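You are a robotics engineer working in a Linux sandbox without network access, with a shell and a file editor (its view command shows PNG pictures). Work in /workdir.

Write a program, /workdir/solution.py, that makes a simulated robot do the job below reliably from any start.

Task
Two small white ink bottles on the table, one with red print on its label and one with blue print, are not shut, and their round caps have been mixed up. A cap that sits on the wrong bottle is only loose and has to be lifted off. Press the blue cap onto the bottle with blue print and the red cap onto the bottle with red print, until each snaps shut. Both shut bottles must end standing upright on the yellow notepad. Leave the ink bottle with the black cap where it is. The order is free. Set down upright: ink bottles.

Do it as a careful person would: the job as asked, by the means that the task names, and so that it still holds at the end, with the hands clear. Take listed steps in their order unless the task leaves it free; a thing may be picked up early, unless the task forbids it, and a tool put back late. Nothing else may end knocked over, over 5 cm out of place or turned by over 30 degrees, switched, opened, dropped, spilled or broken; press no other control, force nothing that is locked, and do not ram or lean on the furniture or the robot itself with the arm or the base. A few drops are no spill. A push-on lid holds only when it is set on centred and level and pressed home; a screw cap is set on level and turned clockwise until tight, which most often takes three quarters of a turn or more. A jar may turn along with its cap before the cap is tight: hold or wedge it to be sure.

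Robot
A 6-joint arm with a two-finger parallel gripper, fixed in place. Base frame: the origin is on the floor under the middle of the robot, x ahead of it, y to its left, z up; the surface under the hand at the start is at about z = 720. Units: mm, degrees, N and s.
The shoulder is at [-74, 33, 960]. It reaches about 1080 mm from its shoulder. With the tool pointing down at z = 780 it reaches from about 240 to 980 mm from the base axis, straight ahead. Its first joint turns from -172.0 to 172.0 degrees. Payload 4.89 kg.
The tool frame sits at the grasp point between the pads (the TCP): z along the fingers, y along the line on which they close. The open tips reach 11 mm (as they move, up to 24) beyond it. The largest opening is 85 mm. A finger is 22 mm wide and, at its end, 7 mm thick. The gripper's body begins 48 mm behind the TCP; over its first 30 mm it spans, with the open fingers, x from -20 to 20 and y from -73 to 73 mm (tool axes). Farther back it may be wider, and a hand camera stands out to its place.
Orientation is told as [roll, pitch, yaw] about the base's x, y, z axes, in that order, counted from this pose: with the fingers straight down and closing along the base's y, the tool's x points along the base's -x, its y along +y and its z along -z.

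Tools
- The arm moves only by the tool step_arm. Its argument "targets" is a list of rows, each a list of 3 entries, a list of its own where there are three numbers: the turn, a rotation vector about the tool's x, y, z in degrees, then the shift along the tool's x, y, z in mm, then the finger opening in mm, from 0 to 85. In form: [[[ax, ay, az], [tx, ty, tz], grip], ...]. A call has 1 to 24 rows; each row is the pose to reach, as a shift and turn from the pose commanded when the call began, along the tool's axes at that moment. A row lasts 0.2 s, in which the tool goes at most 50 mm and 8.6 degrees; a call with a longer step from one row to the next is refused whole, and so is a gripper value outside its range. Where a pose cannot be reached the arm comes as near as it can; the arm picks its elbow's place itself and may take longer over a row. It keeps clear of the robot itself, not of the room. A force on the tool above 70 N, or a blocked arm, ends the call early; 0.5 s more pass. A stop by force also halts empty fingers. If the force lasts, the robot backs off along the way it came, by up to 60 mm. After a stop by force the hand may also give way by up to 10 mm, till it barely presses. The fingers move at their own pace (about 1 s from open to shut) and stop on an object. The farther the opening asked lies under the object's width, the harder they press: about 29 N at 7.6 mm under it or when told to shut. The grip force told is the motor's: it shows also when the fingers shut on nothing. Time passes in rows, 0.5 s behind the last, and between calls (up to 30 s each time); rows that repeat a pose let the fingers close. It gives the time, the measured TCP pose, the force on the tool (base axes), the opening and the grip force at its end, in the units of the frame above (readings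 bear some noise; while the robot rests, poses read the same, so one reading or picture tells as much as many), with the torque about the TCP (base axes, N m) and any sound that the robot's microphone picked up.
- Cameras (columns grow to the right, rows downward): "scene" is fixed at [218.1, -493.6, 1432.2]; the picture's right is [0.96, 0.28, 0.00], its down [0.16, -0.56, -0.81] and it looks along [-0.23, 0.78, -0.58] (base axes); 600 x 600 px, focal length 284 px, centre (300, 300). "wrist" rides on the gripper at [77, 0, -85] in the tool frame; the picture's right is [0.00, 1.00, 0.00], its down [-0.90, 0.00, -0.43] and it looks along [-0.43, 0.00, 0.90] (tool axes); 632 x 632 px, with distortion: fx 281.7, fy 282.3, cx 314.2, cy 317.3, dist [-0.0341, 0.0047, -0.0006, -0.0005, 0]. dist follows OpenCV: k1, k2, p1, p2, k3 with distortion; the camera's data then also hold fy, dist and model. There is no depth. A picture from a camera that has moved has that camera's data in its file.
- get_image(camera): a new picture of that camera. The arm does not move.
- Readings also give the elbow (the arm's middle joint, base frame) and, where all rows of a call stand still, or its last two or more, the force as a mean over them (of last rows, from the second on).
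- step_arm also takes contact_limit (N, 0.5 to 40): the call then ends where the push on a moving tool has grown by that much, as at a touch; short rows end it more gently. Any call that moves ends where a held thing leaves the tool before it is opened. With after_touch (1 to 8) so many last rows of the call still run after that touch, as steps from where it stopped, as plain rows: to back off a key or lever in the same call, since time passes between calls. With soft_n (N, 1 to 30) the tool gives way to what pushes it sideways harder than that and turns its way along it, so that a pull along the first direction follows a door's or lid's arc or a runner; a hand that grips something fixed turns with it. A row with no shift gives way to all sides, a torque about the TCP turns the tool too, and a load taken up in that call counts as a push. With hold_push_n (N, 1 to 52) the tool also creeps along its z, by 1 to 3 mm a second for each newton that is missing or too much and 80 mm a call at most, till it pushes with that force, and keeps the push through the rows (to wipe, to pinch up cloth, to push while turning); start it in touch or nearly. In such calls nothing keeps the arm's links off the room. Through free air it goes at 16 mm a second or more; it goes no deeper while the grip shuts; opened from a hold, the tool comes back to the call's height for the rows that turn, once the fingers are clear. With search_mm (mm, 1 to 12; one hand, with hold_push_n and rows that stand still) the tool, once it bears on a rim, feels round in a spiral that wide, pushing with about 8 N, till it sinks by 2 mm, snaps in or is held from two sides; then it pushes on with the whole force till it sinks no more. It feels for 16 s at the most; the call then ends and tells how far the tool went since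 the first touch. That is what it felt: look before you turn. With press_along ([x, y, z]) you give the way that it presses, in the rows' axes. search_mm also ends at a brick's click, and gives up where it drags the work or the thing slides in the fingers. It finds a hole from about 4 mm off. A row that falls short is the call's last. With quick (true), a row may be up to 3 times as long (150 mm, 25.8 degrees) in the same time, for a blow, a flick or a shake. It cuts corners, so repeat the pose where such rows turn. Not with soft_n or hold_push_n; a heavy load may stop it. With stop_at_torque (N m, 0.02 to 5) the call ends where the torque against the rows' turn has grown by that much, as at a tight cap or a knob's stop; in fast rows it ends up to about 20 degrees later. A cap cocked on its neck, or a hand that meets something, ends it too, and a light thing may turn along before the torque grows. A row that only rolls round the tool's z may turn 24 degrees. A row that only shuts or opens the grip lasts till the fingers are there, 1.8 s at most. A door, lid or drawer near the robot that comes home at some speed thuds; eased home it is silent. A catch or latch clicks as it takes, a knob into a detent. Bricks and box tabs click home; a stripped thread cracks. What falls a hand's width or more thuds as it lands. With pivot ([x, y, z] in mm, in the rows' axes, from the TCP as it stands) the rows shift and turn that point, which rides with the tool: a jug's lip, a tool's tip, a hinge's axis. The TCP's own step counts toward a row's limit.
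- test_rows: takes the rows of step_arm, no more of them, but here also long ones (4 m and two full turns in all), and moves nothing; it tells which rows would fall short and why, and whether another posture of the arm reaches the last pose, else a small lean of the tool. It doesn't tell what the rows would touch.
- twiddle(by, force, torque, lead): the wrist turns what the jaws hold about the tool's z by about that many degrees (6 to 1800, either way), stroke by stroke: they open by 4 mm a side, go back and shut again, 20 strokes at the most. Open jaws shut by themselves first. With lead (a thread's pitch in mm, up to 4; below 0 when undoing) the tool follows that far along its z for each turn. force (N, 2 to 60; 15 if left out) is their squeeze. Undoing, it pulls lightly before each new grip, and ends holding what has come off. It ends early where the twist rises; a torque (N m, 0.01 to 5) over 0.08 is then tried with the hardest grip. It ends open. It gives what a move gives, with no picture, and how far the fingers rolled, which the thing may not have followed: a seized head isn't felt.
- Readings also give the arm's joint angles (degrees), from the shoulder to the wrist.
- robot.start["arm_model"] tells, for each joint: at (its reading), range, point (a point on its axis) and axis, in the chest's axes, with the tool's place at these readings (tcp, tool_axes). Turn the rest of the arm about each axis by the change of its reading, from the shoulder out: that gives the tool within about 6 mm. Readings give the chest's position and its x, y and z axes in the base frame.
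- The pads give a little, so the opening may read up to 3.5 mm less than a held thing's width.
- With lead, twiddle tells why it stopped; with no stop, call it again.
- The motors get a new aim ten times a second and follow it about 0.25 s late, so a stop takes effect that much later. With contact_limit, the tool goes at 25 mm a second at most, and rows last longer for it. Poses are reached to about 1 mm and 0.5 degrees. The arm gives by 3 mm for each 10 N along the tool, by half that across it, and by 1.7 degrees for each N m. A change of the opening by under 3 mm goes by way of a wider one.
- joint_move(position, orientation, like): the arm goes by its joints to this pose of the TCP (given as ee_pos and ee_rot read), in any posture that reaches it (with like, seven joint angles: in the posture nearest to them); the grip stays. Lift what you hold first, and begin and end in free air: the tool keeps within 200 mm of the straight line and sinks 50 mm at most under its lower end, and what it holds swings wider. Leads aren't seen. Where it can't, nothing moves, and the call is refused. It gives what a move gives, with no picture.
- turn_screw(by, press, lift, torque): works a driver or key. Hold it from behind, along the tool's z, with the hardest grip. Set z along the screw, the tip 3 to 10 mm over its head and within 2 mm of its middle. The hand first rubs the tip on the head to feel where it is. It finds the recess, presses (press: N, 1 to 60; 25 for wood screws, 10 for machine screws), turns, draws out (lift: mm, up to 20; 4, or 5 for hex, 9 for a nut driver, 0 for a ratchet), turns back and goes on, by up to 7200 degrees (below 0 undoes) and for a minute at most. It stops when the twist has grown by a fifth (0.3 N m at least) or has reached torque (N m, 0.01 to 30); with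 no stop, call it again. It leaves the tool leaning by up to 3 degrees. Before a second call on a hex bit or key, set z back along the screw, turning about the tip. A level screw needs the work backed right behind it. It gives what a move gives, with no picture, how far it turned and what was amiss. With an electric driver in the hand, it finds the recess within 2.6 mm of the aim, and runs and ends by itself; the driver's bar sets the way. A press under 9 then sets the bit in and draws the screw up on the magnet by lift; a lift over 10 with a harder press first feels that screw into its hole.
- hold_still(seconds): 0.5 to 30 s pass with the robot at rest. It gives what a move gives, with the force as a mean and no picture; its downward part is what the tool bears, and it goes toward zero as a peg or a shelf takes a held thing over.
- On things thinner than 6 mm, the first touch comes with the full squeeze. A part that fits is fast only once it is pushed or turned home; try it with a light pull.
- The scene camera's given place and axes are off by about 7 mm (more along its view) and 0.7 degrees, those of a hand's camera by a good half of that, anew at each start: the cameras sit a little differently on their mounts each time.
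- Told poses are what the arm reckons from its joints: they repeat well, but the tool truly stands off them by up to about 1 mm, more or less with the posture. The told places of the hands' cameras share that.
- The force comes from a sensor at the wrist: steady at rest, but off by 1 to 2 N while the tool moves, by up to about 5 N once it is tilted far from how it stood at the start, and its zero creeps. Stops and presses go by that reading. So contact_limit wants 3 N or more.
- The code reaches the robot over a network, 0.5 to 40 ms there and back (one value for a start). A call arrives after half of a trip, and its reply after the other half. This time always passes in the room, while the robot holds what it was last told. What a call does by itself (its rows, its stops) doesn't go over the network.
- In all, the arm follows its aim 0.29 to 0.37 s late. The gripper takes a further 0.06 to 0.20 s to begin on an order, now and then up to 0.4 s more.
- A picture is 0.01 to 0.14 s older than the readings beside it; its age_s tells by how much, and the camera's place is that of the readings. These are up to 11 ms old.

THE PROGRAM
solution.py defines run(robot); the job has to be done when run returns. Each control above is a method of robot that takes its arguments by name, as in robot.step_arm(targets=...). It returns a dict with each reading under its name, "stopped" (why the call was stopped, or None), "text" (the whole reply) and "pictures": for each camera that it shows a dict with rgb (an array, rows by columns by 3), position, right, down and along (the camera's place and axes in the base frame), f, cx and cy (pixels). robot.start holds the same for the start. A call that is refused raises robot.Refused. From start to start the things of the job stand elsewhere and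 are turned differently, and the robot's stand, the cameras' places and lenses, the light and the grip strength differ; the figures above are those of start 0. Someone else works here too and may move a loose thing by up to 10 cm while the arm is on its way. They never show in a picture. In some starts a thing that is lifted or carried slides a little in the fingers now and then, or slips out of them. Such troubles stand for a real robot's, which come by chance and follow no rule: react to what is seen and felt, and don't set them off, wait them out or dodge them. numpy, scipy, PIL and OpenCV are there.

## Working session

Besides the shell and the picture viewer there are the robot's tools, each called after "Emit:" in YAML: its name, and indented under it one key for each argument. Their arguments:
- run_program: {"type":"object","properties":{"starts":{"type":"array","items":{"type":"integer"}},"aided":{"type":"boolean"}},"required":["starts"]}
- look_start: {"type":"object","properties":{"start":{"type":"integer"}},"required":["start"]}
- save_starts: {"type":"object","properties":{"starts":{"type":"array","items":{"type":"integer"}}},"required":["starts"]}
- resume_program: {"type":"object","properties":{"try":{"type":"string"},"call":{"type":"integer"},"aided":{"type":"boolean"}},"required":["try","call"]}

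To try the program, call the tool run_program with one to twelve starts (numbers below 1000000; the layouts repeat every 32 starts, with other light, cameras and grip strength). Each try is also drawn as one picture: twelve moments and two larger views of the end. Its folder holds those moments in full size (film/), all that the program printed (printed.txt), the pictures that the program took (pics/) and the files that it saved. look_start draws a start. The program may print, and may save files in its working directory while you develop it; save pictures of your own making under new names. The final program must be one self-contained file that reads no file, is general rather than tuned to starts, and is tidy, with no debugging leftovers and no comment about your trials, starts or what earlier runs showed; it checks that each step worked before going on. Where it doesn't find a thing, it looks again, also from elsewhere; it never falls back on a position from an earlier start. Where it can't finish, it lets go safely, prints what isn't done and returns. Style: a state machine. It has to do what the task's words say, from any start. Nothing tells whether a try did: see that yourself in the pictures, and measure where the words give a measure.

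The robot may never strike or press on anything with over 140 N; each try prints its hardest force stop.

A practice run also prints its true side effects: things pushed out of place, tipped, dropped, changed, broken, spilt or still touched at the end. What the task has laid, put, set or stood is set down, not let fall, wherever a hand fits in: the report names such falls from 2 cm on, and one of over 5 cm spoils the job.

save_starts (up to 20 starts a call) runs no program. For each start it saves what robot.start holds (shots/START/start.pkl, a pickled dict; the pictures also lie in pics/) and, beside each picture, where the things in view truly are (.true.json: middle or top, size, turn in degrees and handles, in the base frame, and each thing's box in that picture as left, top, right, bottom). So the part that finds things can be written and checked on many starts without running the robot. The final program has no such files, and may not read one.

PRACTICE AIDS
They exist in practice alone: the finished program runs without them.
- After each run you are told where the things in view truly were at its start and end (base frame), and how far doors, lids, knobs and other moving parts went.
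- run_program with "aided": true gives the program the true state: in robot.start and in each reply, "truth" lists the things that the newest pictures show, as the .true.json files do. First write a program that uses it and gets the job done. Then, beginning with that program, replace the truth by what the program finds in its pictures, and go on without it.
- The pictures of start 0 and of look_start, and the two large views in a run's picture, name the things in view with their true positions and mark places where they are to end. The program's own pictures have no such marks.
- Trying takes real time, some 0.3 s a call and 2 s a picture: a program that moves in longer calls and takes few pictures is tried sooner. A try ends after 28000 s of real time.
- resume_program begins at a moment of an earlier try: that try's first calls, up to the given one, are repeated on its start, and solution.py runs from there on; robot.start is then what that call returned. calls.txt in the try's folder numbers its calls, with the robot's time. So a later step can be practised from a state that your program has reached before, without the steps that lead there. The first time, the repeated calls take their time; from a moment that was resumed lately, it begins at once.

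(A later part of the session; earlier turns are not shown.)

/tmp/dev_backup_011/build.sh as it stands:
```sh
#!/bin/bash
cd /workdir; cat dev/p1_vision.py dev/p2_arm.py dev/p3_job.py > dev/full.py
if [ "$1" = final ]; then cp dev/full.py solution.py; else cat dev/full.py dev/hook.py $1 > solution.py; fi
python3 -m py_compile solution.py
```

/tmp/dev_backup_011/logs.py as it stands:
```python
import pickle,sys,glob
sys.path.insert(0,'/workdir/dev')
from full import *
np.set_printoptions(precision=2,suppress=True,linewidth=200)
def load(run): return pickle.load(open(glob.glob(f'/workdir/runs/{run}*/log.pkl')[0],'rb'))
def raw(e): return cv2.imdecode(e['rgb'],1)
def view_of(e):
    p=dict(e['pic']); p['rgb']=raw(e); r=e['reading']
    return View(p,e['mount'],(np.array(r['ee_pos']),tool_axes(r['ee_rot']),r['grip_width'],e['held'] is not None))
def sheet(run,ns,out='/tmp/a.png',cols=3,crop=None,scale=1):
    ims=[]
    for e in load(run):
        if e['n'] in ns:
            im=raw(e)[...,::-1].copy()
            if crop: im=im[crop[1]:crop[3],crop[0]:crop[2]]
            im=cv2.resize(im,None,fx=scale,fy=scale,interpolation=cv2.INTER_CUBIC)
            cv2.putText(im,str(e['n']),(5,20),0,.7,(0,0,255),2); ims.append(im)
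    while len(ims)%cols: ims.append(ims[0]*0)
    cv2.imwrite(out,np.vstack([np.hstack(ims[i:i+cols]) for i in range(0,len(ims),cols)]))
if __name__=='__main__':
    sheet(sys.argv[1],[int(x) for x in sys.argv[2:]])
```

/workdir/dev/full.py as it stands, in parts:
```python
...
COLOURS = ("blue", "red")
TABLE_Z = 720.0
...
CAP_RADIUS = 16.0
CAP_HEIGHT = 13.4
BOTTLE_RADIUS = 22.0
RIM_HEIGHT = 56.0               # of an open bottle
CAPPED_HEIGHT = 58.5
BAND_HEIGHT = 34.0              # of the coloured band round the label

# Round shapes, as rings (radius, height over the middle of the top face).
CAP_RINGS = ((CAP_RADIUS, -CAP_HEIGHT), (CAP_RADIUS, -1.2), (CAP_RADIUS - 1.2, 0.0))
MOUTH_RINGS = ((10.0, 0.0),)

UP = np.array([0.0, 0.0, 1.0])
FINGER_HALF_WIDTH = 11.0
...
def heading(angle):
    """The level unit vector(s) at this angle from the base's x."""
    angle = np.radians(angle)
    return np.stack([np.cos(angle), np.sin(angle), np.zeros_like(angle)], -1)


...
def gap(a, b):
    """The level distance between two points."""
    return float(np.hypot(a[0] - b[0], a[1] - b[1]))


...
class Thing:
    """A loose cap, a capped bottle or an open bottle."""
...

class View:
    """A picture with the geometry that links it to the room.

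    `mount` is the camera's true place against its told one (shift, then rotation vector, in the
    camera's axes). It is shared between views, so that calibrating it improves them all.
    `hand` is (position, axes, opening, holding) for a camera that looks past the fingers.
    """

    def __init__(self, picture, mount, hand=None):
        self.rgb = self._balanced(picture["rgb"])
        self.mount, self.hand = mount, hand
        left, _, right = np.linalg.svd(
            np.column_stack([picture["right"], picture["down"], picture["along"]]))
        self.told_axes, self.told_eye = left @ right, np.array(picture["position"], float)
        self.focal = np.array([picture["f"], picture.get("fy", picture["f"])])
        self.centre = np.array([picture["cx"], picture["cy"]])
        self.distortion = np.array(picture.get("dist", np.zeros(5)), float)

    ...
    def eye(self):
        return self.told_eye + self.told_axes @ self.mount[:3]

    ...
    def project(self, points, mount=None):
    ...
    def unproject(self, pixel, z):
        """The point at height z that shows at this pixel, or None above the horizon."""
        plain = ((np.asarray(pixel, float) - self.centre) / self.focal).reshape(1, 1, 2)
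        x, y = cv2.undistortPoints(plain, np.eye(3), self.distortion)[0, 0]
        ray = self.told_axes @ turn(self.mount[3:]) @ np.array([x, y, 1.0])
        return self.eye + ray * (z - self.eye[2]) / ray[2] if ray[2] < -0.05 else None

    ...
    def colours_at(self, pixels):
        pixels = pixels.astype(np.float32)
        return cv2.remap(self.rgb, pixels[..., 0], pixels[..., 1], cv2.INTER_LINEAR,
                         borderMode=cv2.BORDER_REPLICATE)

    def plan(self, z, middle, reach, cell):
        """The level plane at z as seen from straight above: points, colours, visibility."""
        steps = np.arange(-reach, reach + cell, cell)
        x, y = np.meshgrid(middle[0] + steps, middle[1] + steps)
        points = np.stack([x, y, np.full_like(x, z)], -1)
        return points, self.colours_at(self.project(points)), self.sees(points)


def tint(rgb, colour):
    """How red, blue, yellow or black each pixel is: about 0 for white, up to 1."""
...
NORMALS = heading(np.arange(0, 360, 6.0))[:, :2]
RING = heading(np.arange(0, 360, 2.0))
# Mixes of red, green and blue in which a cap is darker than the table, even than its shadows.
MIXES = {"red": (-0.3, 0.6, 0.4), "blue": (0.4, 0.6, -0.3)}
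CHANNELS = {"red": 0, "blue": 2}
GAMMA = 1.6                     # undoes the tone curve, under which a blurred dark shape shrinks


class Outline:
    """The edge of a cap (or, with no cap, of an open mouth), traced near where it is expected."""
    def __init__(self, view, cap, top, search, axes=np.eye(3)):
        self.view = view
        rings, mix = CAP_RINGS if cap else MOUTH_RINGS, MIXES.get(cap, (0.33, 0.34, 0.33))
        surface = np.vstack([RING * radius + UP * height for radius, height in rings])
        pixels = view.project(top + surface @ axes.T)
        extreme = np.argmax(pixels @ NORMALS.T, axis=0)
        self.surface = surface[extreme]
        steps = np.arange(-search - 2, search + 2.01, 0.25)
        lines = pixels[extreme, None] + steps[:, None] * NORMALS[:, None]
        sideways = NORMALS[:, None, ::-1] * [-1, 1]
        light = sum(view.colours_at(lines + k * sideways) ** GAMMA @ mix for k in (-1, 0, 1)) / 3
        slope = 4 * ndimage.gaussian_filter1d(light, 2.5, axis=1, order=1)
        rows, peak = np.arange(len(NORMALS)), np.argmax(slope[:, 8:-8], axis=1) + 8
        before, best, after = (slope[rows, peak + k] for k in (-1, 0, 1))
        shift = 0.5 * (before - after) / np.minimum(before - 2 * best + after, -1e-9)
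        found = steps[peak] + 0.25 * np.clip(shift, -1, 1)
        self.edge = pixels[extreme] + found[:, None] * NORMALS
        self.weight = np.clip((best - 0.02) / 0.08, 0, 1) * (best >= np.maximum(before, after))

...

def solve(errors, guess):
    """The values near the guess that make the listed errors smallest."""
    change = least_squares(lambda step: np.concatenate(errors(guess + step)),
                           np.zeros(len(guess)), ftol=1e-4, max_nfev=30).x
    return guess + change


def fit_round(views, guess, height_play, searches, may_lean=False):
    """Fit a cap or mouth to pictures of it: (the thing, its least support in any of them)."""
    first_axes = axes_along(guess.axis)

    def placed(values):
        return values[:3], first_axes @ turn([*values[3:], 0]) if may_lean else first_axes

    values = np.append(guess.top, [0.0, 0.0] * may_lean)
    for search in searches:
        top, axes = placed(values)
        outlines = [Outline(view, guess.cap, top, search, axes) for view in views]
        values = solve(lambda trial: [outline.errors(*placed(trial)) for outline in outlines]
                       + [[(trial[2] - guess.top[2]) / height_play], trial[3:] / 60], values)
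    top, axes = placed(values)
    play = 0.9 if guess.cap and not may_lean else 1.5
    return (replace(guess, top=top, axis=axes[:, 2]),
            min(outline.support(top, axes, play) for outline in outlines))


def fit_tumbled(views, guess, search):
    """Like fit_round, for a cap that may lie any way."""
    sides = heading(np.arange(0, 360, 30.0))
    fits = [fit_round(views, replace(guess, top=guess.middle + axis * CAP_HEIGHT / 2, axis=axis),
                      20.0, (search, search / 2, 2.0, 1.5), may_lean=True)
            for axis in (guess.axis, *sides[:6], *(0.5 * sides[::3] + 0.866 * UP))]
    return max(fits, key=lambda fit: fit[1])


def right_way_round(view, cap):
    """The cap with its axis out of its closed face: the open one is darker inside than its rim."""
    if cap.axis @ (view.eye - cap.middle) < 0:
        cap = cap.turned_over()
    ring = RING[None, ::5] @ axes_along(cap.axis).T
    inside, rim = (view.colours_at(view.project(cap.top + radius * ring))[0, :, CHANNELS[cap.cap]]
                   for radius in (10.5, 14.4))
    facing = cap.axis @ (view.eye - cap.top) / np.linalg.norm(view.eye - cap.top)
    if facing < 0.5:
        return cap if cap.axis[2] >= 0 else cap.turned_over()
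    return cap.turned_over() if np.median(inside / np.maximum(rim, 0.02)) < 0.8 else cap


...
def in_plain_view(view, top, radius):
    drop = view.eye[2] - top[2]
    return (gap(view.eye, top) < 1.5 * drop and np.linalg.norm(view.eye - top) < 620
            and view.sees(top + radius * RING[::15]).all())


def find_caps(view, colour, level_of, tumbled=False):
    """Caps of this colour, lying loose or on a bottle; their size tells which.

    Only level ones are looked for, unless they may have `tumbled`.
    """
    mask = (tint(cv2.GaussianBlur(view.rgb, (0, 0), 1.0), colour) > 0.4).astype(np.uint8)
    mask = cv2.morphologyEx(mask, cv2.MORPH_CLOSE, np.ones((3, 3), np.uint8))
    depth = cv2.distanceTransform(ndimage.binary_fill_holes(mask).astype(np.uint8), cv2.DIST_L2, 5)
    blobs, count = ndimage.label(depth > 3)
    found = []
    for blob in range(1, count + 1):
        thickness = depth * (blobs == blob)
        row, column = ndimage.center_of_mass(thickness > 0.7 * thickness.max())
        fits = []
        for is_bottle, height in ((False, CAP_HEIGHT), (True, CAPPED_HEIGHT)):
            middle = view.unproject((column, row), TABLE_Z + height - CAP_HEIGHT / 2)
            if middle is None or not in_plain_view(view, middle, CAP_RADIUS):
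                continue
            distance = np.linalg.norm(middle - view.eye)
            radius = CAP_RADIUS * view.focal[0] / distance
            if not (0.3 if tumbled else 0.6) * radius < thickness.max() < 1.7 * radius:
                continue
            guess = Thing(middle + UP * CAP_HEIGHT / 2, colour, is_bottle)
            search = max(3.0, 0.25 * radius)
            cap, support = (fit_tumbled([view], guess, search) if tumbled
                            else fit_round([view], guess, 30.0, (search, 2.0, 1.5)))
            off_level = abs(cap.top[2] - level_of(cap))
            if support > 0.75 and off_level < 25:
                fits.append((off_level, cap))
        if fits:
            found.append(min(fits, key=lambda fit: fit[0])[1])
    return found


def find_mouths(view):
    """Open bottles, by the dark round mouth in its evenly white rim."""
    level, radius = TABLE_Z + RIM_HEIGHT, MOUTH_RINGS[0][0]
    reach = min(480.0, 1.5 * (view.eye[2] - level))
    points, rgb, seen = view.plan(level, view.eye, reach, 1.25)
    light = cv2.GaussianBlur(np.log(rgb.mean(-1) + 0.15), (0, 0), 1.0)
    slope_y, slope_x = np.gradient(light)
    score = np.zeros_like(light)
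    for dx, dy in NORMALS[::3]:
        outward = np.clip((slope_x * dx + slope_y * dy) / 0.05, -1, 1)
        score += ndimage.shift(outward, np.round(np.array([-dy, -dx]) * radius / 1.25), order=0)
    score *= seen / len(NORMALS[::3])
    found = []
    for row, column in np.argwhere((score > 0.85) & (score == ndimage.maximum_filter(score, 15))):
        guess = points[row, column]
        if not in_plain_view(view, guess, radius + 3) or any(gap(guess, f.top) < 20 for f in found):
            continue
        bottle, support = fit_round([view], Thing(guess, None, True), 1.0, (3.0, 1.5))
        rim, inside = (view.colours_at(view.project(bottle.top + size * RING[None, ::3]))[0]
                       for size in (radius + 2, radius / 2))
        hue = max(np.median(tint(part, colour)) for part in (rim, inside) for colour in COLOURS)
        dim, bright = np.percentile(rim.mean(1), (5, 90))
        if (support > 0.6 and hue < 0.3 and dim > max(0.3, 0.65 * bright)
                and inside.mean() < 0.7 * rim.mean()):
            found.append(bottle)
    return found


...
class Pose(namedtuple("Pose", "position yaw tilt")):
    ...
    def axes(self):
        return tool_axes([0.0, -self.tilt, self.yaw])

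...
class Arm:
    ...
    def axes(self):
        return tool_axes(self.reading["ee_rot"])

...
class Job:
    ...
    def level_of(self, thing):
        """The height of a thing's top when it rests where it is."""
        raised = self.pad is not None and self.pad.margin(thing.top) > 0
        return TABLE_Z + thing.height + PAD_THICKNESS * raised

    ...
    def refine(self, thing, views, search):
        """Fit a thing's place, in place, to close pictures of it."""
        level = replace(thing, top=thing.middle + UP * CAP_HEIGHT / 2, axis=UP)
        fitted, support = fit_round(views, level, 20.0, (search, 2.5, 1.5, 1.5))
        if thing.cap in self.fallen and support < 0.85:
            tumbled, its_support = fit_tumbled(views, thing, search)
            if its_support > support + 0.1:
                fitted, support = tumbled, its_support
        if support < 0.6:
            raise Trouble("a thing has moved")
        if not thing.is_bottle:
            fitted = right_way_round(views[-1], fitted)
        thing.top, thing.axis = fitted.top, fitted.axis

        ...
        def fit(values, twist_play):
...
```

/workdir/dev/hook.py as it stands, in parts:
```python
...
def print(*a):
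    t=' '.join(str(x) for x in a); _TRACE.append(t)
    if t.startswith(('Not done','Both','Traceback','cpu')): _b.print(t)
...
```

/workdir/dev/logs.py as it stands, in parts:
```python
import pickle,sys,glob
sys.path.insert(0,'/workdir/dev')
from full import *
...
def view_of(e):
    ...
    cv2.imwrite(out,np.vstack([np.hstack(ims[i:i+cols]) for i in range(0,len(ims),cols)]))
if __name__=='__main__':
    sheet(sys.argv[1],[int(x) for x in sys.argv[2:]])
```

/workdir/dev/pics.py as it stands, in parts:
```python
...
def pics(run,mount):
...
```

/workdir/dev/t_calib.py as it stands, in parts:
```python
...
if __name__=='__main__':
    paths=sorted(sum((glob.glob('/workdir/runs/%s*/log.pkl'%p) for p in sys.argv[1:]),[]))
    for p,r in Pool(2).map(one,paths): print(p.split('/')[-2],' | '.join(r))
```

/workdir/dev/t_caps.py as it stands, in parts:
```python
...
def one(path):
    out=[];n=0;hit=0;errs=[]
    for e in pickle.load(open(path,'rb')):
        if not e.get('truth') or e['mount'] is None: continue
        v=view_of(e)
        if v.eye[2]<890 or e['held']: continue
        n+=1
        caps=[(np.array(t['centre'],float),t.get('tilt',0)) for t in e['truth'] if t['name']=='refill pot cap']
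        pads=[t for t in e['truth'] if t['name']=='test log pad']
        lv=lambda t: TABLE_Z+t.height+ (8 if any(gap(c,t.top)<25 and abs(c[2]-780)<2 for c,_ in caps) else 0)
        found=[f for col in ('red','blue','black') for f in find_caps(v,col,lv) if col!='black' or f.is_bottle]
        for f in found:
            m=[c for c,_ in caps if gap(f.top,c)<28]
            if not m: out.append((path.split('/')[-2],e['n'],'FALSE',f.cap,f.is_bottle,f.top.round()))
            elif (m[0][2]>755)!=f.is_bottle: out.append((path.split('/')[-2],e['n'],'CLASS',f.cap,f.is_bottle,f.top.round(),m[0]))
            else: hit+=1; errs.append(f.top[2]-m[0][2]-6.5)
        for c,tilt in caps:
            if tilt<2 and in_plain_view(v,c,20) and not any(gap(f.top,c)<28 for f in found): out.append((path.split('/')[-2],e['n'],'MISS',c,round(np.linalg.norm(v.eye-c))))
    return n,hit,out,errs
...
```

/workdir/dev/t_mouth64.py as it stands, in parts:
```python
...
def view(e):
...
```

View /tmp/a.png

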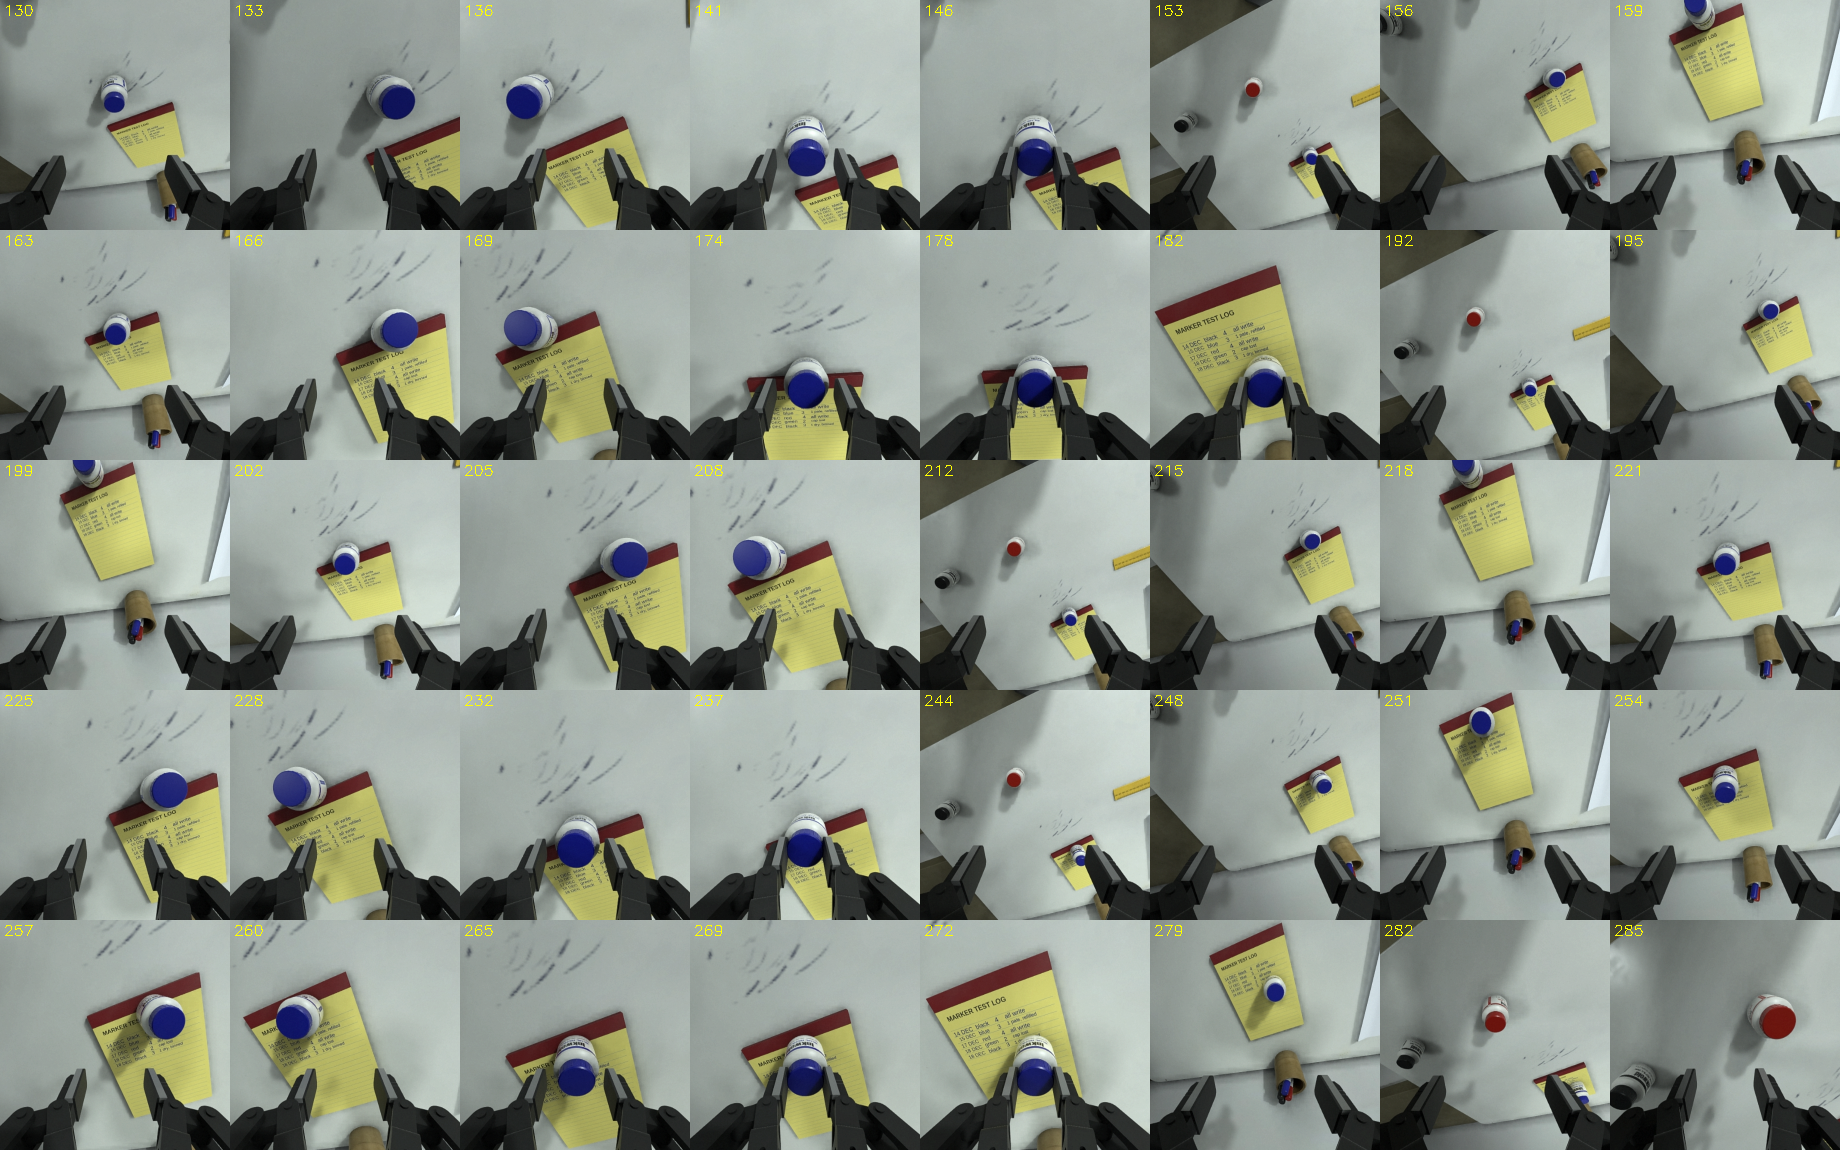

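```bash
cd /workdir/dev && cat > sub.py <<'EOF'
def sub(path,pairs):
    s=open(path).read()
    for a,b in pairs:
        assert s.count(a)==1,(s.count(a),a)
        s=s.replace(a,b)
    open(path,'w').write(s)
EOF
python3 - <<'EOF'
from sub import sub
s=open('p1_vision.py').read()
a=s.index('def fit_tumbled'); b=s.index('def right_way_round')
c=s.index('def find_caps'); d=s.index('def find_mouths')
sub('p1_vision.py',[
(s[a:b],'''def fit_tumbled(views, guess):
    """Like fit_round, for a cap that may lie any way and shows as a patch of its own."""
    if not all(view.patches(guess.cap) for view in views):
        return guess, 0.0
    sides = heading(np.arange(0, 360, 45.0))
    fits = [fit_round(views, replace(guess, top=guess.middle + axis * CAP_HEIGHT / 2, axis=axis),
                      10.0, (0.0,), may_lean=True, trace=Silhouette)
            for axis in (guess.axis, *sides[:4], *(0.5 * sides[::2] + 0.866 * UP))]
    rough, overlap = max(fits, key=lambda fit: fit[1])
    if overlap < 0.9:
        return rough, 0.0
    return fit_round(views, rough, 20.0, (2.5, 1.5), may_lean=True)


'''),
(s[c:d],'''def find_caps(view, colour, level_of, tumbled=False):
    """Caps of this colour, lying loose or on a bottle; their size tells which.

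    Only level ones are looked for, unless they may have `tumbled`.
    """
    found = []
    for patch in view.patches(colour):
        fits = []
        for is_bottle, height in ((False, CAP_HEIGHT), (True, CAPPED_HEIGHT)):
            middle = view.unproject(patch.middle, TABLE_Z + height - CAP_HEIGHT / 2)
            if middle is None or not in_plain_view(view, middle, CAP_RADIUS):
                continue
            radius = CAP_RADIUS * view.focal[0] / np.linalg.norm(middle - view.eye)
            if not (0.3 if tumbled else 0.6) * radius < patch.thickness < 1.7 * radius:
                continue
            guess = Thing(middle + UP * CAP_HEIGHT / 2, colour, is_bottle)
            cap, support = (fit_tumbled([view], guess) if tumbled else
                            fit_round([view], guess, 30.0, (max(3.0, 0.25 * radius), 2.0, 1.5)))
            off_level = abs(cap.top[2] - level_of(cap))
            if support > 0.75 and off_level < 25:
                fits.append((off_level, cap))
        if fits:
            found.append(min(fits, key=lambda fit: fit[0])[1])
    return found


'''),
('''def fit_round(views, guess, height_play, searches, may_lean=False):''',
 '''def fit_round(views, guess, height_play, searches, may_lean=False, trace=Outline):'''),
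('''        outlines = [Outline(view, guess.cap, top, search, axes) for view in views]''',
 '''        outlines = [trace(view, guess.cap, top, search, axes) for view in views]'''),
('''        rings, mix = CAP_RINGS if cap else MOUTH_RINGS, MIXES.get(cap, (0.33, 0.34, 0.33))
        surface = np.vstack([RING * radius + UP * height for radius, height in rings])
''','''        surface, mix = CAP_SURFACE if cap else MOUTH_SURFACE, MIXES.get(cap, (0.33, 0.34, 0.33))
'''),
('''RING = heading(np.arange(0, 360, 2.0))
''','''RING = heading(np.arange(0, 360, 2.0))
# Round shapes as rings of points, counted from the middle of the top face.
CAP_SURFACE = np.vstack([CAP_RADIUS * RING - CAP_HEIGHT * UP, CAP_RADIUS * RING - 1.2 * UP,
                         (CAP_RADIUS - 1.2) * RING])
MOUTH_SURFACE = MOUTH_RADIUS * RING
'''),
('''
# Round shapes, as rings (radius, height over the middle of the top face).
CAP_RINGS = ((CAP_RADIUS, -CAP_HEIGHT), (CAP_RADIUS, -1.2), (CAP_RADIUS - 1.2, 0.0))
MOUTH_RINGS = ((10.0, 0.0),)
''',''),
('''BOTTLE_RADIUS = 22.0
''','''BOTTLE_RADIUS = 22.0
MOUTH_RADIUS = 10.0
'''),
('''level, radius = TABLE_Z + RIM_HEIGHT, MOUTH_RINGS[0][0]''','''level, radius = TABLE_Z + RIM_HEIGHT, MOUTH_RADIUS'''),
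('''def solve(errors, guess):''','''class Silhouette(Outline):
    """The coarser edge of the patch of a cap's colour that lies nearest to where it is expected."""

    def __init__(self, view, cap, top, search, axes):
        middle = view.project(top - axes[:, 2] * CAP_HEIGHT / 2)
        patch = min(view.patches(cap), key=lambda patch: gap(patch.middle, middle))
        self.view, self.weight = view, 0.5
        self.extent = np.max(patch.core @ NORMALS.T, axis=0) + CORE_DEPTH

    def distances(self, top, axes=np.eye(3), mount=None):
        pixels = self.view.project(top + CAP_SURFACE[::3] @ axes.T, mount)
        return np.max(pixels @ NORMALS.T, axis=0) - self.extent

    def support(self, top, axes=np.eye(3), play=None):
        """1 where the shape fills the patch exactly, less by the misfit's share of its size."""
        return float(1 - np.mean(np.abs(self.distances(top, axes))) / np.mean(self.extent))


def solve(errors, guess):'''),
('''class View:
''','''CORE_DEPTH = 3.0                # in pixels; lines of print are too thin to have a core
Patch = namedtuple("Patch", "middle thickness core")


class View:
'''),
('''        self.mount, self.hand = mount, hand
''','''        self.mount, self.hand, self._patches = mount, hand, {}
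'''),
('''    def plan(self, z, middle, reach, cell):''','''    def patches(self, colour):
        """The patches of a colour: the middle and depth of the thickest part, and the core."""
        if colour not in self._patches:
            mask = (tint(cv2.GaussianBlur(self.rgb, (0, 0), 1.0), colour) > 0.4).astype(np.uint8)
            mask = cv2.morphologyEx(mask, cv2.MORPH_CLOSE, np.ones((3, 3), np.uint8))
            mask = ndimage.binary_fill_holes(mask).astype(np.uint8)
            depth = cv2.distanceTransform(mask, cv2.DIST_L2, 5)
            labels, count = ndimage.label(depth > CORE_DEPTH)
            self._patches[colour] = []
            for label in range(1, count + 1):
                core, depths = np.argwhere(labels == label)[:, ::-1], depth[labels == label]
                middle = core[depths > 0.7 * depths.max()].mean(axis=0)
                self._patches[colour].append(Patch(middle, depths.max(), core))
        return self._patches[colour]

    def plan(self, z, middle, reach, cell):'''),
])
sub('p3_job.py',[('fit_tumbled(views, thing, search)','fit_tumbled(views, thing)')])
EOF
./build.sh; cat > t_tum3.py <<'EOF'
import glob,sys,pickle,time
import full
from pics import *
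from multiprocessing import Pool
def cands(v,col):
    """all hypotheses with their scores"""
    rec=[]
    def ft(views,guess):
        sides = heading(np.arange(0, 360, 45.0))
        fits = [fit_round(views, replace(guess, top=guess.middle + axis * CAP_HEIGHT / 2, axis=axis),10.0, (0.0,), may_lean=True, trace=Silhouette) for axis in (guess.axis, *sides[:4], *(0.5 * sides[::2] + 0.866 * UP))]
        rough, overlap = max(fits, key=lambda fit: fit[1])
        f,s=fit_round(views, rough, 20.0, (2.5, 1.5), may_lean=True)
        rec.append((f,overlap,s,f.top[2]-TABLE_Z-f.height,rough.top[2]-TABLE_Z-rough.height)); return f,s
    full.fit_tumbled=ft
    find_caps(v,col,lambda t:TABLE_Z+t.height,True)
    return rec
def one(run):
    out=[]
    if run.startswith('023'):
        items=[(v,v.n,[((265,685,736),90),((218,672,772),0)],None) for v in pics(run,load('024_start5192')[-1]['mount']) if v.n>112]
    else:
        items=[(view_of(e),e['n'],[(t['centre'],t.get('tilt',0)) for t in e['truth'] if t['name']=='refill pot cap'],e['held']) for e in load(run) if e.get('truth') and e['mount'].any()]
    for v,n,caps,held in items:
        if v.eye[2]<860 or held: continue
        for col in COLOURS:
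            ups=find_caps(v,col,lambda t:TABLE_Z+t.height)
            tum=[(np.array(c,float),tilt) for c,tilt in caps if 8<tilt<172 and in_plain_view(v,np.array(c,float),18) and tint(v.colours_at(v.project(np.array(c,float))[None,None]),col)[0,0]>.3]
            if ups and not tum: continue
            out.append((run,n,col,round(v.eye[2]),len(ups),tum,cands(v,col),[(np.array(c,float),t) for c,t in caps],[v.project(np.array(c,float)) for c,t in caps],v.project))
            out[-1]=out[-1][:-1]+([v.project(r[0].middle) for r in out[-1][6]],)
    return out
if __name__=='__main__':
    runs=[os.path.basename(p) for q in sys.argv[1:] for p in sorted(glob.glob('/workdir/runs/%s*'%q))]
    R=sum(Pool(2).map(one,runs,1),[])
    pickle.dump(R,open('/tmp/tum.pkl','wb'))
EOF
time python3 t_tum3.py 023_start5192 011 012 013 014 016 022_start59
cat > t_tum3r.py <<'EOF'
from logs import *
R=pickle.load(open('/tmp/tum.pkl','rb'))
F=[];n=0;hit=0
for run,k,col,z,ups,tum,rec,caps,cpx,rpx in R:
    for r,p in zip(rec,rpx):
        if not any(gap(p,c)<18 for c in cpx): F.append((round(r[1],3),round(r[2],2),round(r[3]),run,k,col,r[0].is_bottle,r[0].middle.round(),round(r[0].lean)))
    for c,tilt in tum:
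        n+=1
        i=[j for j,x in enumerate(caps) if np.allclose(x[0],c)][0]
        m=[r for r,p in zip(rec,rpx) if gap(p,cpx[i])<18]
        good=[r for r in m if r[1]>.9 and r[2]>.75 and abs(r[3])<25]
        best=min(good,key=lambda r:abs(r[3])) if good else None
        ok=best and best[0].is_bottle==(c[2]>755)
        hit+=bool(ok)
        if not ok: print(run,k,z,'ups',ups,c,tilt,[('B' if r[0].is_bottle else 'L',round(r[1],3),round(r[2],2),round(r[3]),round(r[4]),round(r[0].lean)) for r in m])
print(n,hit,len(F))
for f in sorted(F,key=lambda f:-f[0])[:25]: print(f)
EOF
python3 t_tum3r.py
```

```text
023_start5192 113 904 ups 0 [265. 685. 736.] 90 [('L', 0.698, 0.33, -36, -37, 84)]
023_start5192 118 1101 ups 0 [265. 685. 736.] 90 [('L', 0.863, 0.62, -11, -18, 92), ('B', 0.736, 0.62, -16, -15, 83)]
023_start5192 122 1084 ups 0 [265. 685. 736.] 90 [('L', 0.441, 0.33, -16, -19, 105), ('B', 0.272, 0.58, -11, -18, 70)]
023_start5192 125 976 ups 0 [265. 685. 736.] 90 [('L', 0.692, 0.42, -28, -27, 90), ('B', 0.506, 0.27, -33, -33, 87)]
023_start5192 129 952 ups 0 [265. 685. 736.] 90 [('L', 0.942, 0.63, -15, -24, 92), ('B', 0.796, 0.38, -26, -29, 78)]
023_start5192 150 1100 ups 0 [265. 685. 736.] 90 [('L', -0.213, 0.6, -20, -21, 48), ('B', -0.49, 0.6, -20, -15, 61), ('L', 0.414, 0.42, -23, -20, 55), ('B', 0.229, 0.62, -18, -15, 56)]
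023_start5192 153 1083 ups 0 [265. 685. 736.] 90 [('L', 0.395, 0.45, -21, -21, 45), ('B', 0.21, 0.58, -2, -18, 77)]
023_start5192 157 976 ups 0 [265. 685. 736.] 90 [('L', 0.681, 0.48, -28, -27, 92), ('B', 0.496, 0.32, -32, -33, 95)]
023_start5192 160 953 ups 0 [265. 685. 736.] 90 [('L', 0.947, 0.55, -3, -25, 88), ('B', 0.799, 0.37, -24, -29, 82)]
023_start5192 181 1099 ups 0 [265. 685. 736.] 90 [('L', -0.483, 0.7, -11, -19, 87), ('B', -0.794, 0.52, -18, -15, 67), ('L', 0.381, 0.45, -21, -20, 61), ('B', 0.189, 0.65, -7, -15, 64)]
023_start5192 184 1083 ups 0 [265. 685. 736.] 90 [('L', 0.434, 0.53, -10, -19, 121), ('B', 0.263, 0.48, -16, -18, 77)]
023_start5192 187 976 ups 0 [265. 685. 736.] 90 [('L', 0.668, 0.47, -29, -27, 92), ('B', 0.478, 0.38, -32, -33, 94)]
023_start5192 191 953 ups 0 [265. 685. 736.] 90 [('L', 0.946, 0.45, -6, -24, 90), ('B', 0.806, 0.45, -23, -29, 72)]
023_start5192 194 912 ups 0 [265. 685. 736.] 90 [('L', 0.168, 0.45, -43, -36, 68), ('L', 0.628, 0.4, -36, -33, 67), ('B', 0.4, 0.08, -38, -36, 49)]
023_start5192 197 993 ups 0 [265. 685. 736.] 90 [('L', 0.446, 0.43, -31, -26, 47), ('B', 0.214, 0.1, -24, -23, 60)]
023_start5192 201 913 ups 0 [265. 685. 736.] 90 [('L', 0.944, 0.48, -20, -18, 85), ('B', 0.853, 0.53, -37, -34, 85)]
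023_start5192 204 913 ups 0 [265. 685. 736.] 90 [('L', 0.882, 0.62, -8, -28, 92), ('B', 0.717, 0.03, -35, -35, 65)]
023_start5192 207 900 ups 0 [265. 685. 736.] 90 [('L', 0.87, 0.12, -39, -38, 74), ('B', 0.678, 0.07, -47, -47, 79)]
023_start5192 211 900 ups 0 [265. 685. 736.] 90 [('L', 0.956, 0.2, -27, -26, 81), ('B', 0.866, 0.2, -47, -47, 67)]
023_start5192 214 1100 ups 0 [265. 685. 736.] 90 [('L', -0.336, 0.65, -15, -19, 83), ('B', -0.626, 0.55, -15, -15, 61), ('L', 0.431, 0.67, -19, -20, 61), ('B', 0.25, 0.32, -14, -15, 52)]
023_start5192 217 1083 ups 0 [265. 685. 736.] 90 [('L', 0.455, 0.08, -20, -20, 79), ('B', 0.28, 0.28, -16, -18, 57)]
023_start5192 221 976 ups 0 [265. 685. 736.] 90 [('L', 0.69, 0.25, -27, -27, 87), ('B', 0.507, 0.28, -32, -32, 100)]
023_start5192 224 953 ups 0 [265. 685. 736.] 90 [('L', 0.942, 0.6, -9, -24, 89), ('B', 0.798, 0.4, -23, -29, 68)]
023_start5192 244 1100 ups 0 [265. 685. 736.] 90 [('L', -0.227, 0.58, -23, -21, 44), ('B', -0.505, 0.27, -15, -15, 83), ('L', 0.348, 0.62, -22, -21, 62), ('B', 0.147, 0.43, -19, -15, 34)]
023_start5192 247 1084 ups 0 [265. 685. 736.] 90 [('L', 0.449, 0.17, -19, -19, 86), ('B', 0.278, 0.57, -7, -18, 75)]
023_start5192 250 976 ups 0 [265. 685. 736.] 90 [('L', 0.674, 0.4, -27, -27, 93), ('B', 0.485, 0.4, -32, -33, 97)]
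023_start5192 254 953 ups 0 [265. 685. 736.] 90 [('L', 0.945, 0.57, -4, -23, 90), ('B', 0.805, 0.63, -23, -28, 79)]
023_start5192 273 1101 ups 0 [265. 685. 736.] 90 [('L', -0.479, 0.6, -13, -19, 66), ('B', -0.788, 0.57, -18, -15, 68), ('L', 0.419, 0.52, -19, -20, 69), ('B', 0.232, 0.43, -14, -15, 45)]
023_start5192 276 1083 ups 0 [265. 685. 736.] 90 [('L', 0.45, 0.35, -16, -19, 96), ('B', 0.277, 0.57, -11, -18, 77)]
023_start5192 280 976 ups 0 [265. 685. 736.] 90 [('L', 0.674, 0.4, -28, -27, 92), ('B', 0.486, 0.33, -32, -33, 90)]
023_start5192 286 951 ups 0 [265. 685. 736.] 90 [('L', 0.955, 0.52, -4, -24, 88), ('B', 0.82, 0.57, -30, -28, 81)]
023_start5192 306 1099 ups 0 [265. 685. 736.] 90 [('L', 0.864, 0.7, -11, -18, 91), ('B', 0.734, 0.57, -12, -15, 66)]
023_start5192 309 1083 ups 0 [265. 685. 736.] 90 [('L', 0.448, 0.18, -18, -19, 92), ('B', 0.277, 0.55, -11, -18, 74)]
023_start5192 312 976 ups 0 [265. 685. 736.] 90 [('L', 0.679, 0.35, -28, -27, 91), ('B', 0.489, 0.28, -33, -32, 87)]
023_start5192 315 953 ups 0 [265. 685. 736.] 90 [('L', 0.951, 0.62, -3, -25, 89), ('B', 0.809, 0.42, -22, -29, 82)]
023_start5192 318 917 ups 0 [265. 685. 736.] 90 [('L', 0.133, 0.6, -24, -35, 54), ('L', 0.594, 0.33, -33, -33, 66)]
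023_start5192 322 997 ups 0 [265. 685. 736.] 90 [('L', 0.492, 0.43, -24, -25, 37), ('B', 0.267, 0.05, -22, -23, 60)]
023_start5192 325 917 ups 0 [265. 685. 736.] 90 [('L', 0.941, 0.48, -19, -19, 83), ('B', 0.837, 0.52, -34, -34, 74)]
023_start5192 328 918 ups 0 [265. 685. 736.] 90 [('L', 0.906, 0.7, -8, -23, 93), ('B', 0.762, 0.47, -41, -33, 72)]
023_start5192 331 957 ups 0 [265. 685. 736.] 90 [('L', 0.609, 0.37, -29, -29, 86), ('B', 0.398, 0.5, -22, -33, 84)]
023_start5192 334 900 ups 0 [265. 685. 736.] 90 [('L', 0.687, 0.13, -37, -37, 85), ('B', 0.463, 0.45, -51, -46, 90)]
023_start5192 338 899 ups 0 [265. 685. 736.] 90 [('L', 0.968, 0.35, -11, -14, 85), ('B', 0.939, 0.38, -48, -42, 43)]
023_start5192 341 1102 ups 0 [265. 685. 736.] 90 [('L', 0.026, 0.68, -12, -19, 91), ('B', -0.221, 0.63, -38, -15, 90), ('L', 0.577, 0.38, -21, -19, 55), ('B', 0.408, 0.1, -15, -15, 76)]
023_start5192 344 1084 ups 0 [265. 685. 736.] 90 [('L', 0.443, 0.47, -13, -19, 116), ('B', 0.271, 0.42, -10, -18, 75)]
023_start5192 347 977 ups 0 [265. 685. 736.] 90 [('L', 0.709, 0.47, -33, -29, 82), ('B', 0.525, 0.37, -32, -33, 95)]
023_start5192 350 951 ups 0 [265. 685. 736.] 90 [('L', 0.954, 0.57, -6, -24, 90), ('B', 0.81, 0.55, -30, -29, 85)]
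023_start5192 370 1100 ups 0 [265. 685. 736.] 90 [('L', -0.357, 0.63, -24, -21, 49), ('B', -0.652, 0.63, -21, -16, 115), ('L', 0.365, 0.43, -20, -20, 69), ('B', 0.17, 0.35, -18, -15, 58)]
023_start5192 373 1083 ups 0 [265. 685. 736.] 90 [('L', 0.413, 0.48, -22, -21, 41), ('B', 0.23, 0.55, -12, -18, 72)]
023_start5192 376 976 ups 0 [265. 685. 736.] 90 [('L', 0.678, 0.42, -27, -27, 92), ('B', 0.493, 0.38, -33, -33, 97)]
023_start5192 379 952 ups 0 [265. 685. 736.] 90 [('L', 0.957, 0.65, -2, -23, 91), ('B', 0.82, 0.62, -22, -28, 78)]
023_start5192 395 1102 ups 0 [265. 685. 736.] 90 [('L', -0.257, 0.6, -12, -19, 72), ('B', -0.539, 0.6, -21, -15, 115), ('L', 0.421, 0.43, -23, -20, 57), ('B', 0.239, 0.25, -15, -15, 59)]
023_start5192 398 1083 ups 0 [265. 685. 736.] 90 [('L', 0.426, 0.1, -20, -20, 80), ('B', 0.248, 0.23, -18, -18, 76)]
023_start5192 401 976 ups 0 [265. 685. 736.] 90 [('L', 0.634, 0.4, -27, -27, 93), ('B', 0.442, 0.38, -32, -33, 94)]
023_start5192 404 952 ups 0 [265. 685. 736.] 90 [('L', 0.947, 0.62, -12, -25, 89), ('B', 0.798, 0.42, -25, -30, 76)]
023_start5192 423 1100 ups 0 [265. 685. 736.] 90 [('L', 0.835, 0.62, -12, -17, 92), ('B', 0.709, 0.5, -8, -15, 67)]
023_start5192 426 1083 ups 0 [265. 685. 736.] 90 [('L', 0.404, 0.33, -22, -21, 68), ('B', 0.222, 0.57, -10, -18, 75)]
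023_start5192 430 976 ups 0 [265. 685. 736.] 90 [('L', 0.687, 0.4, -28, -27, 91), ('B', 0.499, 0.38, -33, -33, 91)]
023_start5192 433 953 ups 0 [265. 685. 736.] 90 [('L', 0.929, 0.42, -5, -24, 85), ('B', 0.786, 0.47, -27, -28, 59)]
023_start5192 452 1100 ups 0 [265. 685. 736.] 90 [('L', -0.722, 0.57, -13, -19, 88), ('L', -0.715, 0.55, -16, -19, 65), ('B', -1.054, 0.92, -9, -15, 81), ('L', 0.262, 0.52, -23, -21, 50), ('B', 0.046, 0.38, -10, -15, 45)]
023_start5192 455 1083 ups 0 [265. 685. 736.] 90 [('L', 0.451, 0.53, -13, -21, 71), ('B', 0.279, 0.22, -18, -18, 101)]
023_start5192 458 976 ups 0 [265. 685. 736.] 90 [('L', 0.664, 0.38, -28, -27, 91), ('B', 0.475, 0.37, -33, -33, 94)]
023_start5192 461 953 ups 0 [265. 685. 736.] 90 [('L', 0.954, 0.63, -4, -24, 88), ('B', 0.816, 0.43, -27, -29, 74)]
023_start5192 480 1099 ups 0 [265. 685. 736.] 90 [('L', -0.341, 0.57, -13, -19, 66), ('B', -0.635, 0.58, -22, -16, 112), ('L', 0.388, 0.6, -24, -20, 62), ('B', 0.198, 0.43, -17, -15, 60)]
023_start5192 483 1084 ups 0 [265. 685. 736.] 90 [('L', 0.449, 0.18, -17, -19, 99), ('B', 0.276, 0.6, -11, -18, 75)]
023_start5192 486 976 ups 0 [265. 685. 736.] 90 [('L', 0.7, 0.45, -29, -27, 93), ('B', 0.517, 0.37, -32, -33, 93)]
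023_start5192 489 953 ups 0 [265. 685. 736.] 90 [('L', 0.95, 0.65, -2, -23, 90), ('B', 0.809, 0.63, -27, -28, 84)]
023_start5192 512 1101 ups 0 [265. 685. 736.] 90 [('L', -0.209, 0.53, -13, -19, 85), ('B', -0.485, 0.37, -19, -15, 43), ('L', 0.393, 0.58, -22, -20, 64), ('B', 0.202, 0.65, -13, -15, 65)]
023_start5192 515 1083 ups 0 [265. 685. 736.] 90 [('L', 0.428, 0.53, -18, -21, 41), ('B', 0.247, 0.63, -7, -18, 77)]
023_start5192 518 976 ups 0 [265. 685. 736.] 90 [('L', 0.688, 0.47, -28, -27, 93), ('B', 0.503, 0.37, -33, -33, 99)]
023_start5192 522 953 ups 0 [265. 685. 736.] 90 [('L', 0.939, 0.58, -8, -24, 90), ('B', 0.795, 0.42, -25, -29, 77)]
023_start5192 540 1101 ups 0 [265. 685. 736.] 90 [('L', -0.21, 0.6, -22, -21, 48), ('B', -0.487, 0.55, -24, -15, 39), ('L', 0.403, 0.48, -22, -20, 54), ('B', 0.219, 0.38, -14, -15, 34)]
023_start5192 543 1084 ups 0 [265. 685. 736.] 90 [('L', 0.461, 0.18, -18, -19, 97), ('B', 0.291, 0.48, -15, -18, 71)]
023_start5192 546 976 ups 0 [265. 685. 736.] 90 [('L', 0.66, 0.4, -28, -27, 92), ('B', 0.471, 0.3, -32, -32, 90)]
023_start5192 550 953 ups 0 [265. 685. 736.] 90 [('L', 0.947, 0.67, -4, -24, 88), ('B', 0.807, 0.43, -23, -29, 79)]
012_start32 72 862 ups 0 [298. 667. 736.] 90 [('L', 0.882, 0.5, -33, -44, 78)]
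013_start33 255 960 ups 0 [381. 445. 736.] 90 [('L', 0.971, 0.63, -5, -24, 87), ('B', 0.851, 0.37, -40, -31, 85)]
013_start33 258 918 ups 0 [381. 445. 736.] 90 [('L', 0.287, 0.52, -31, -35, 42), ('L', 0.544, 0.1, -33, -33, 66), ('B', 0.297, 0.33, -31, -35, 70)]
013_start33 271 864 ups 0 [381. 445. 736.] 90 [('L', 0.99, 0.72, -2, -15, 86), ('B', 0.977, 0.72, -44, -51, 85)]
014_start41 202 905 ups 0 [298. 893. 776.] 13 [('B', 0.993, 0.75, -12, -15, 143)]
014_start45 132 1083 ups 0 [131. 670. 776.] 17 []
014_start45 141 904 ups 0 [131. 670. 776.] 17 [('L', 0.942, 0.43, 31, 17, 142), ('B', 0.961, 0.37, -15, -14, 128)]
014_start45 148 876 ups 0 [131. 670. 776.] 17 [('L', 0.985, 0.72, 39, 34, 138), ('B', 0.987, 0.75, -7, -12, 135)]
014_start45 207 875 ups 1 [187. 705. 775.] 11 [('L', 0.988, 0.7, 39, 34, 134), ('B', 0.989, 0.7, -8, -12, 132)]
160 77 546
(0.946, 0.27, -5, '013_start32', 355, 'red', False, array([220., 470., 731.]), 136)
(0.94, 0.87, -5, '014_start47', 145, 'red', False, array([912., 495., 731.]), 48)
(0.92, 0.47, 5, '011_start34', 42, 'red', True, array([652., 446., 787.]), 122)
(0.918, 0.47, 4, '013_start34', 42, 'red', True, array([653., 446., 786.]), 123)
(0.911, 0.23, 3, '016_start70', 107, 'blue', True, array([ 131., 1118.,  784.]), 111)
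(0.906, 0.35, 9, '011_start37', 189, 'blue', True, array([  84., 1164.,  788.]), 92)
(0.906, 0.03, 2, '011_start37', 261, 'blue', True, array([  87., 1111.,  784.]), 119)
(0.905, 0.1, 2, '011_start37', 285, 'blue', True, array([  76., 1158.,  784.]), 119)
(0.904, 0.25, 2, '011_start37', 213, 'blue', True, array([  82., 1174.,  783.]), 108)
(0.904, 0.18, 2, '011_start37', 237, 'blue', True, array([  79., 1169.,  784.]), 115)
(0.904, 0.43, 12, '011_start37', 249, 'blue', True, array([  86., 1161.,  790.]), 92)
(0.903, 0.32, 7, '011_start37', 225, 'blue', True, array([  82., 1166.,  787.]), 104)
(0.901, 0.25, 2, '011_start37', 129, 'blue', True, array([  81., 1172.,  783.]), 111)
(0.901, 0.3, 2, '011_start37', 153, 'blue', True, array([  81., 1176.,  783.]), 110)
(0.901, 0.0, 2, '014_start37', 222, 'blue', True, array([  83., 1168.,  784.]), 118)
(0.899, 0.25, 2, '011_start37', 177, 'blue', True, array([  80., 1174.,  783.]), 109)
(0.899, 0.32, 3, '011_start37', 273, 'blue', True, array([  81., 1178.,  783.]), 109)
(0.898, 0.15, 2, '014_start37', 128, 'blue', True, array([  78., 1169.,  784.]), 117)
(0.898, 0.5, 5, '014_start37', 189, 'blue', True, array([  84., 1172.,  786.]), 114)
(0.897, 0.25, 2, '011_start37', 297, 'blue', True, array([  83., 1169.,  781.]), 95)
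(0.897, 0.63, 19, '013_start34', 42, 'red', False, array([680., 469., 756.]), 132)
(0.896, 0.17, 2, '011_start37', 165, 'blue', True, array([  79., 1171.,  783.]), 114)
(0.896, 0.57, 15, '013_start34', 195, 'blue', True, array([857., 774., 795.]), 104)
(0.896, 0.38, 7, '014_start37', 258, 'blue', True, array([  82., 1165.,  786.]), 93)
(0.895, 0.28, 3, '011_start37', 141, 'blue', True, array([  78., 1171.,  782.]), 96)
real	1m56.730s
user	3m30.702s
sys	0m2.886s
```

```bash
cd /workdir/dev && python3 - <<'EOF'
from pics import *
m=load('024_start5192')[-1]['mount']
vs={v.n:v for v in pics('023_start5192',m)}
items=[(vs[n],(265,685,736),'red') for n in (113,118,122,125,129,194,207,211)]
for run,n,c in (('013_start33',258,(381,445,736)),('014_start45',141,(131,670,776))):
    e=[e for e in load(run) if e['n']==n][0]; v=view_of(e); c=np.array(c,float)
    items.append((v,c,max(COLOURS,key=lambda k:tint(v.colours_at(v.project(c)[None,None]),k)[0,0])))
rows=[[],[],[],[]]
for v,c,col in items:
    x,y=v.project(np.array(c,float)).astype(int); h=int(30*282/np.linalg.norm(v.eye-c))
    crop=lambda a: cv2.resize(np.clip(a[max(y-h,0):y+h,max(x-h,0):x+h],0,1).astype(np.float32),(150,150),interpolation=cv2.INTER_NEAREST)
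    t=tint(cv2.GaussianBlur(v.rgb,(0,0),1.0),col)
    rows[0].append(crop(v.rgb)[...,::-1]); 
    for r,a in zip(rows[1:],(t,t>.4,t>.22)): r.append(np.repeat(crop(a*1.0)[...,None],3,2))
cv2.imwrite('/tmp/a.png',(np.vstack([np.hstack(r) for r in rows])*255).astype(np.uint8))
EOF
```

```text
(no output)
```

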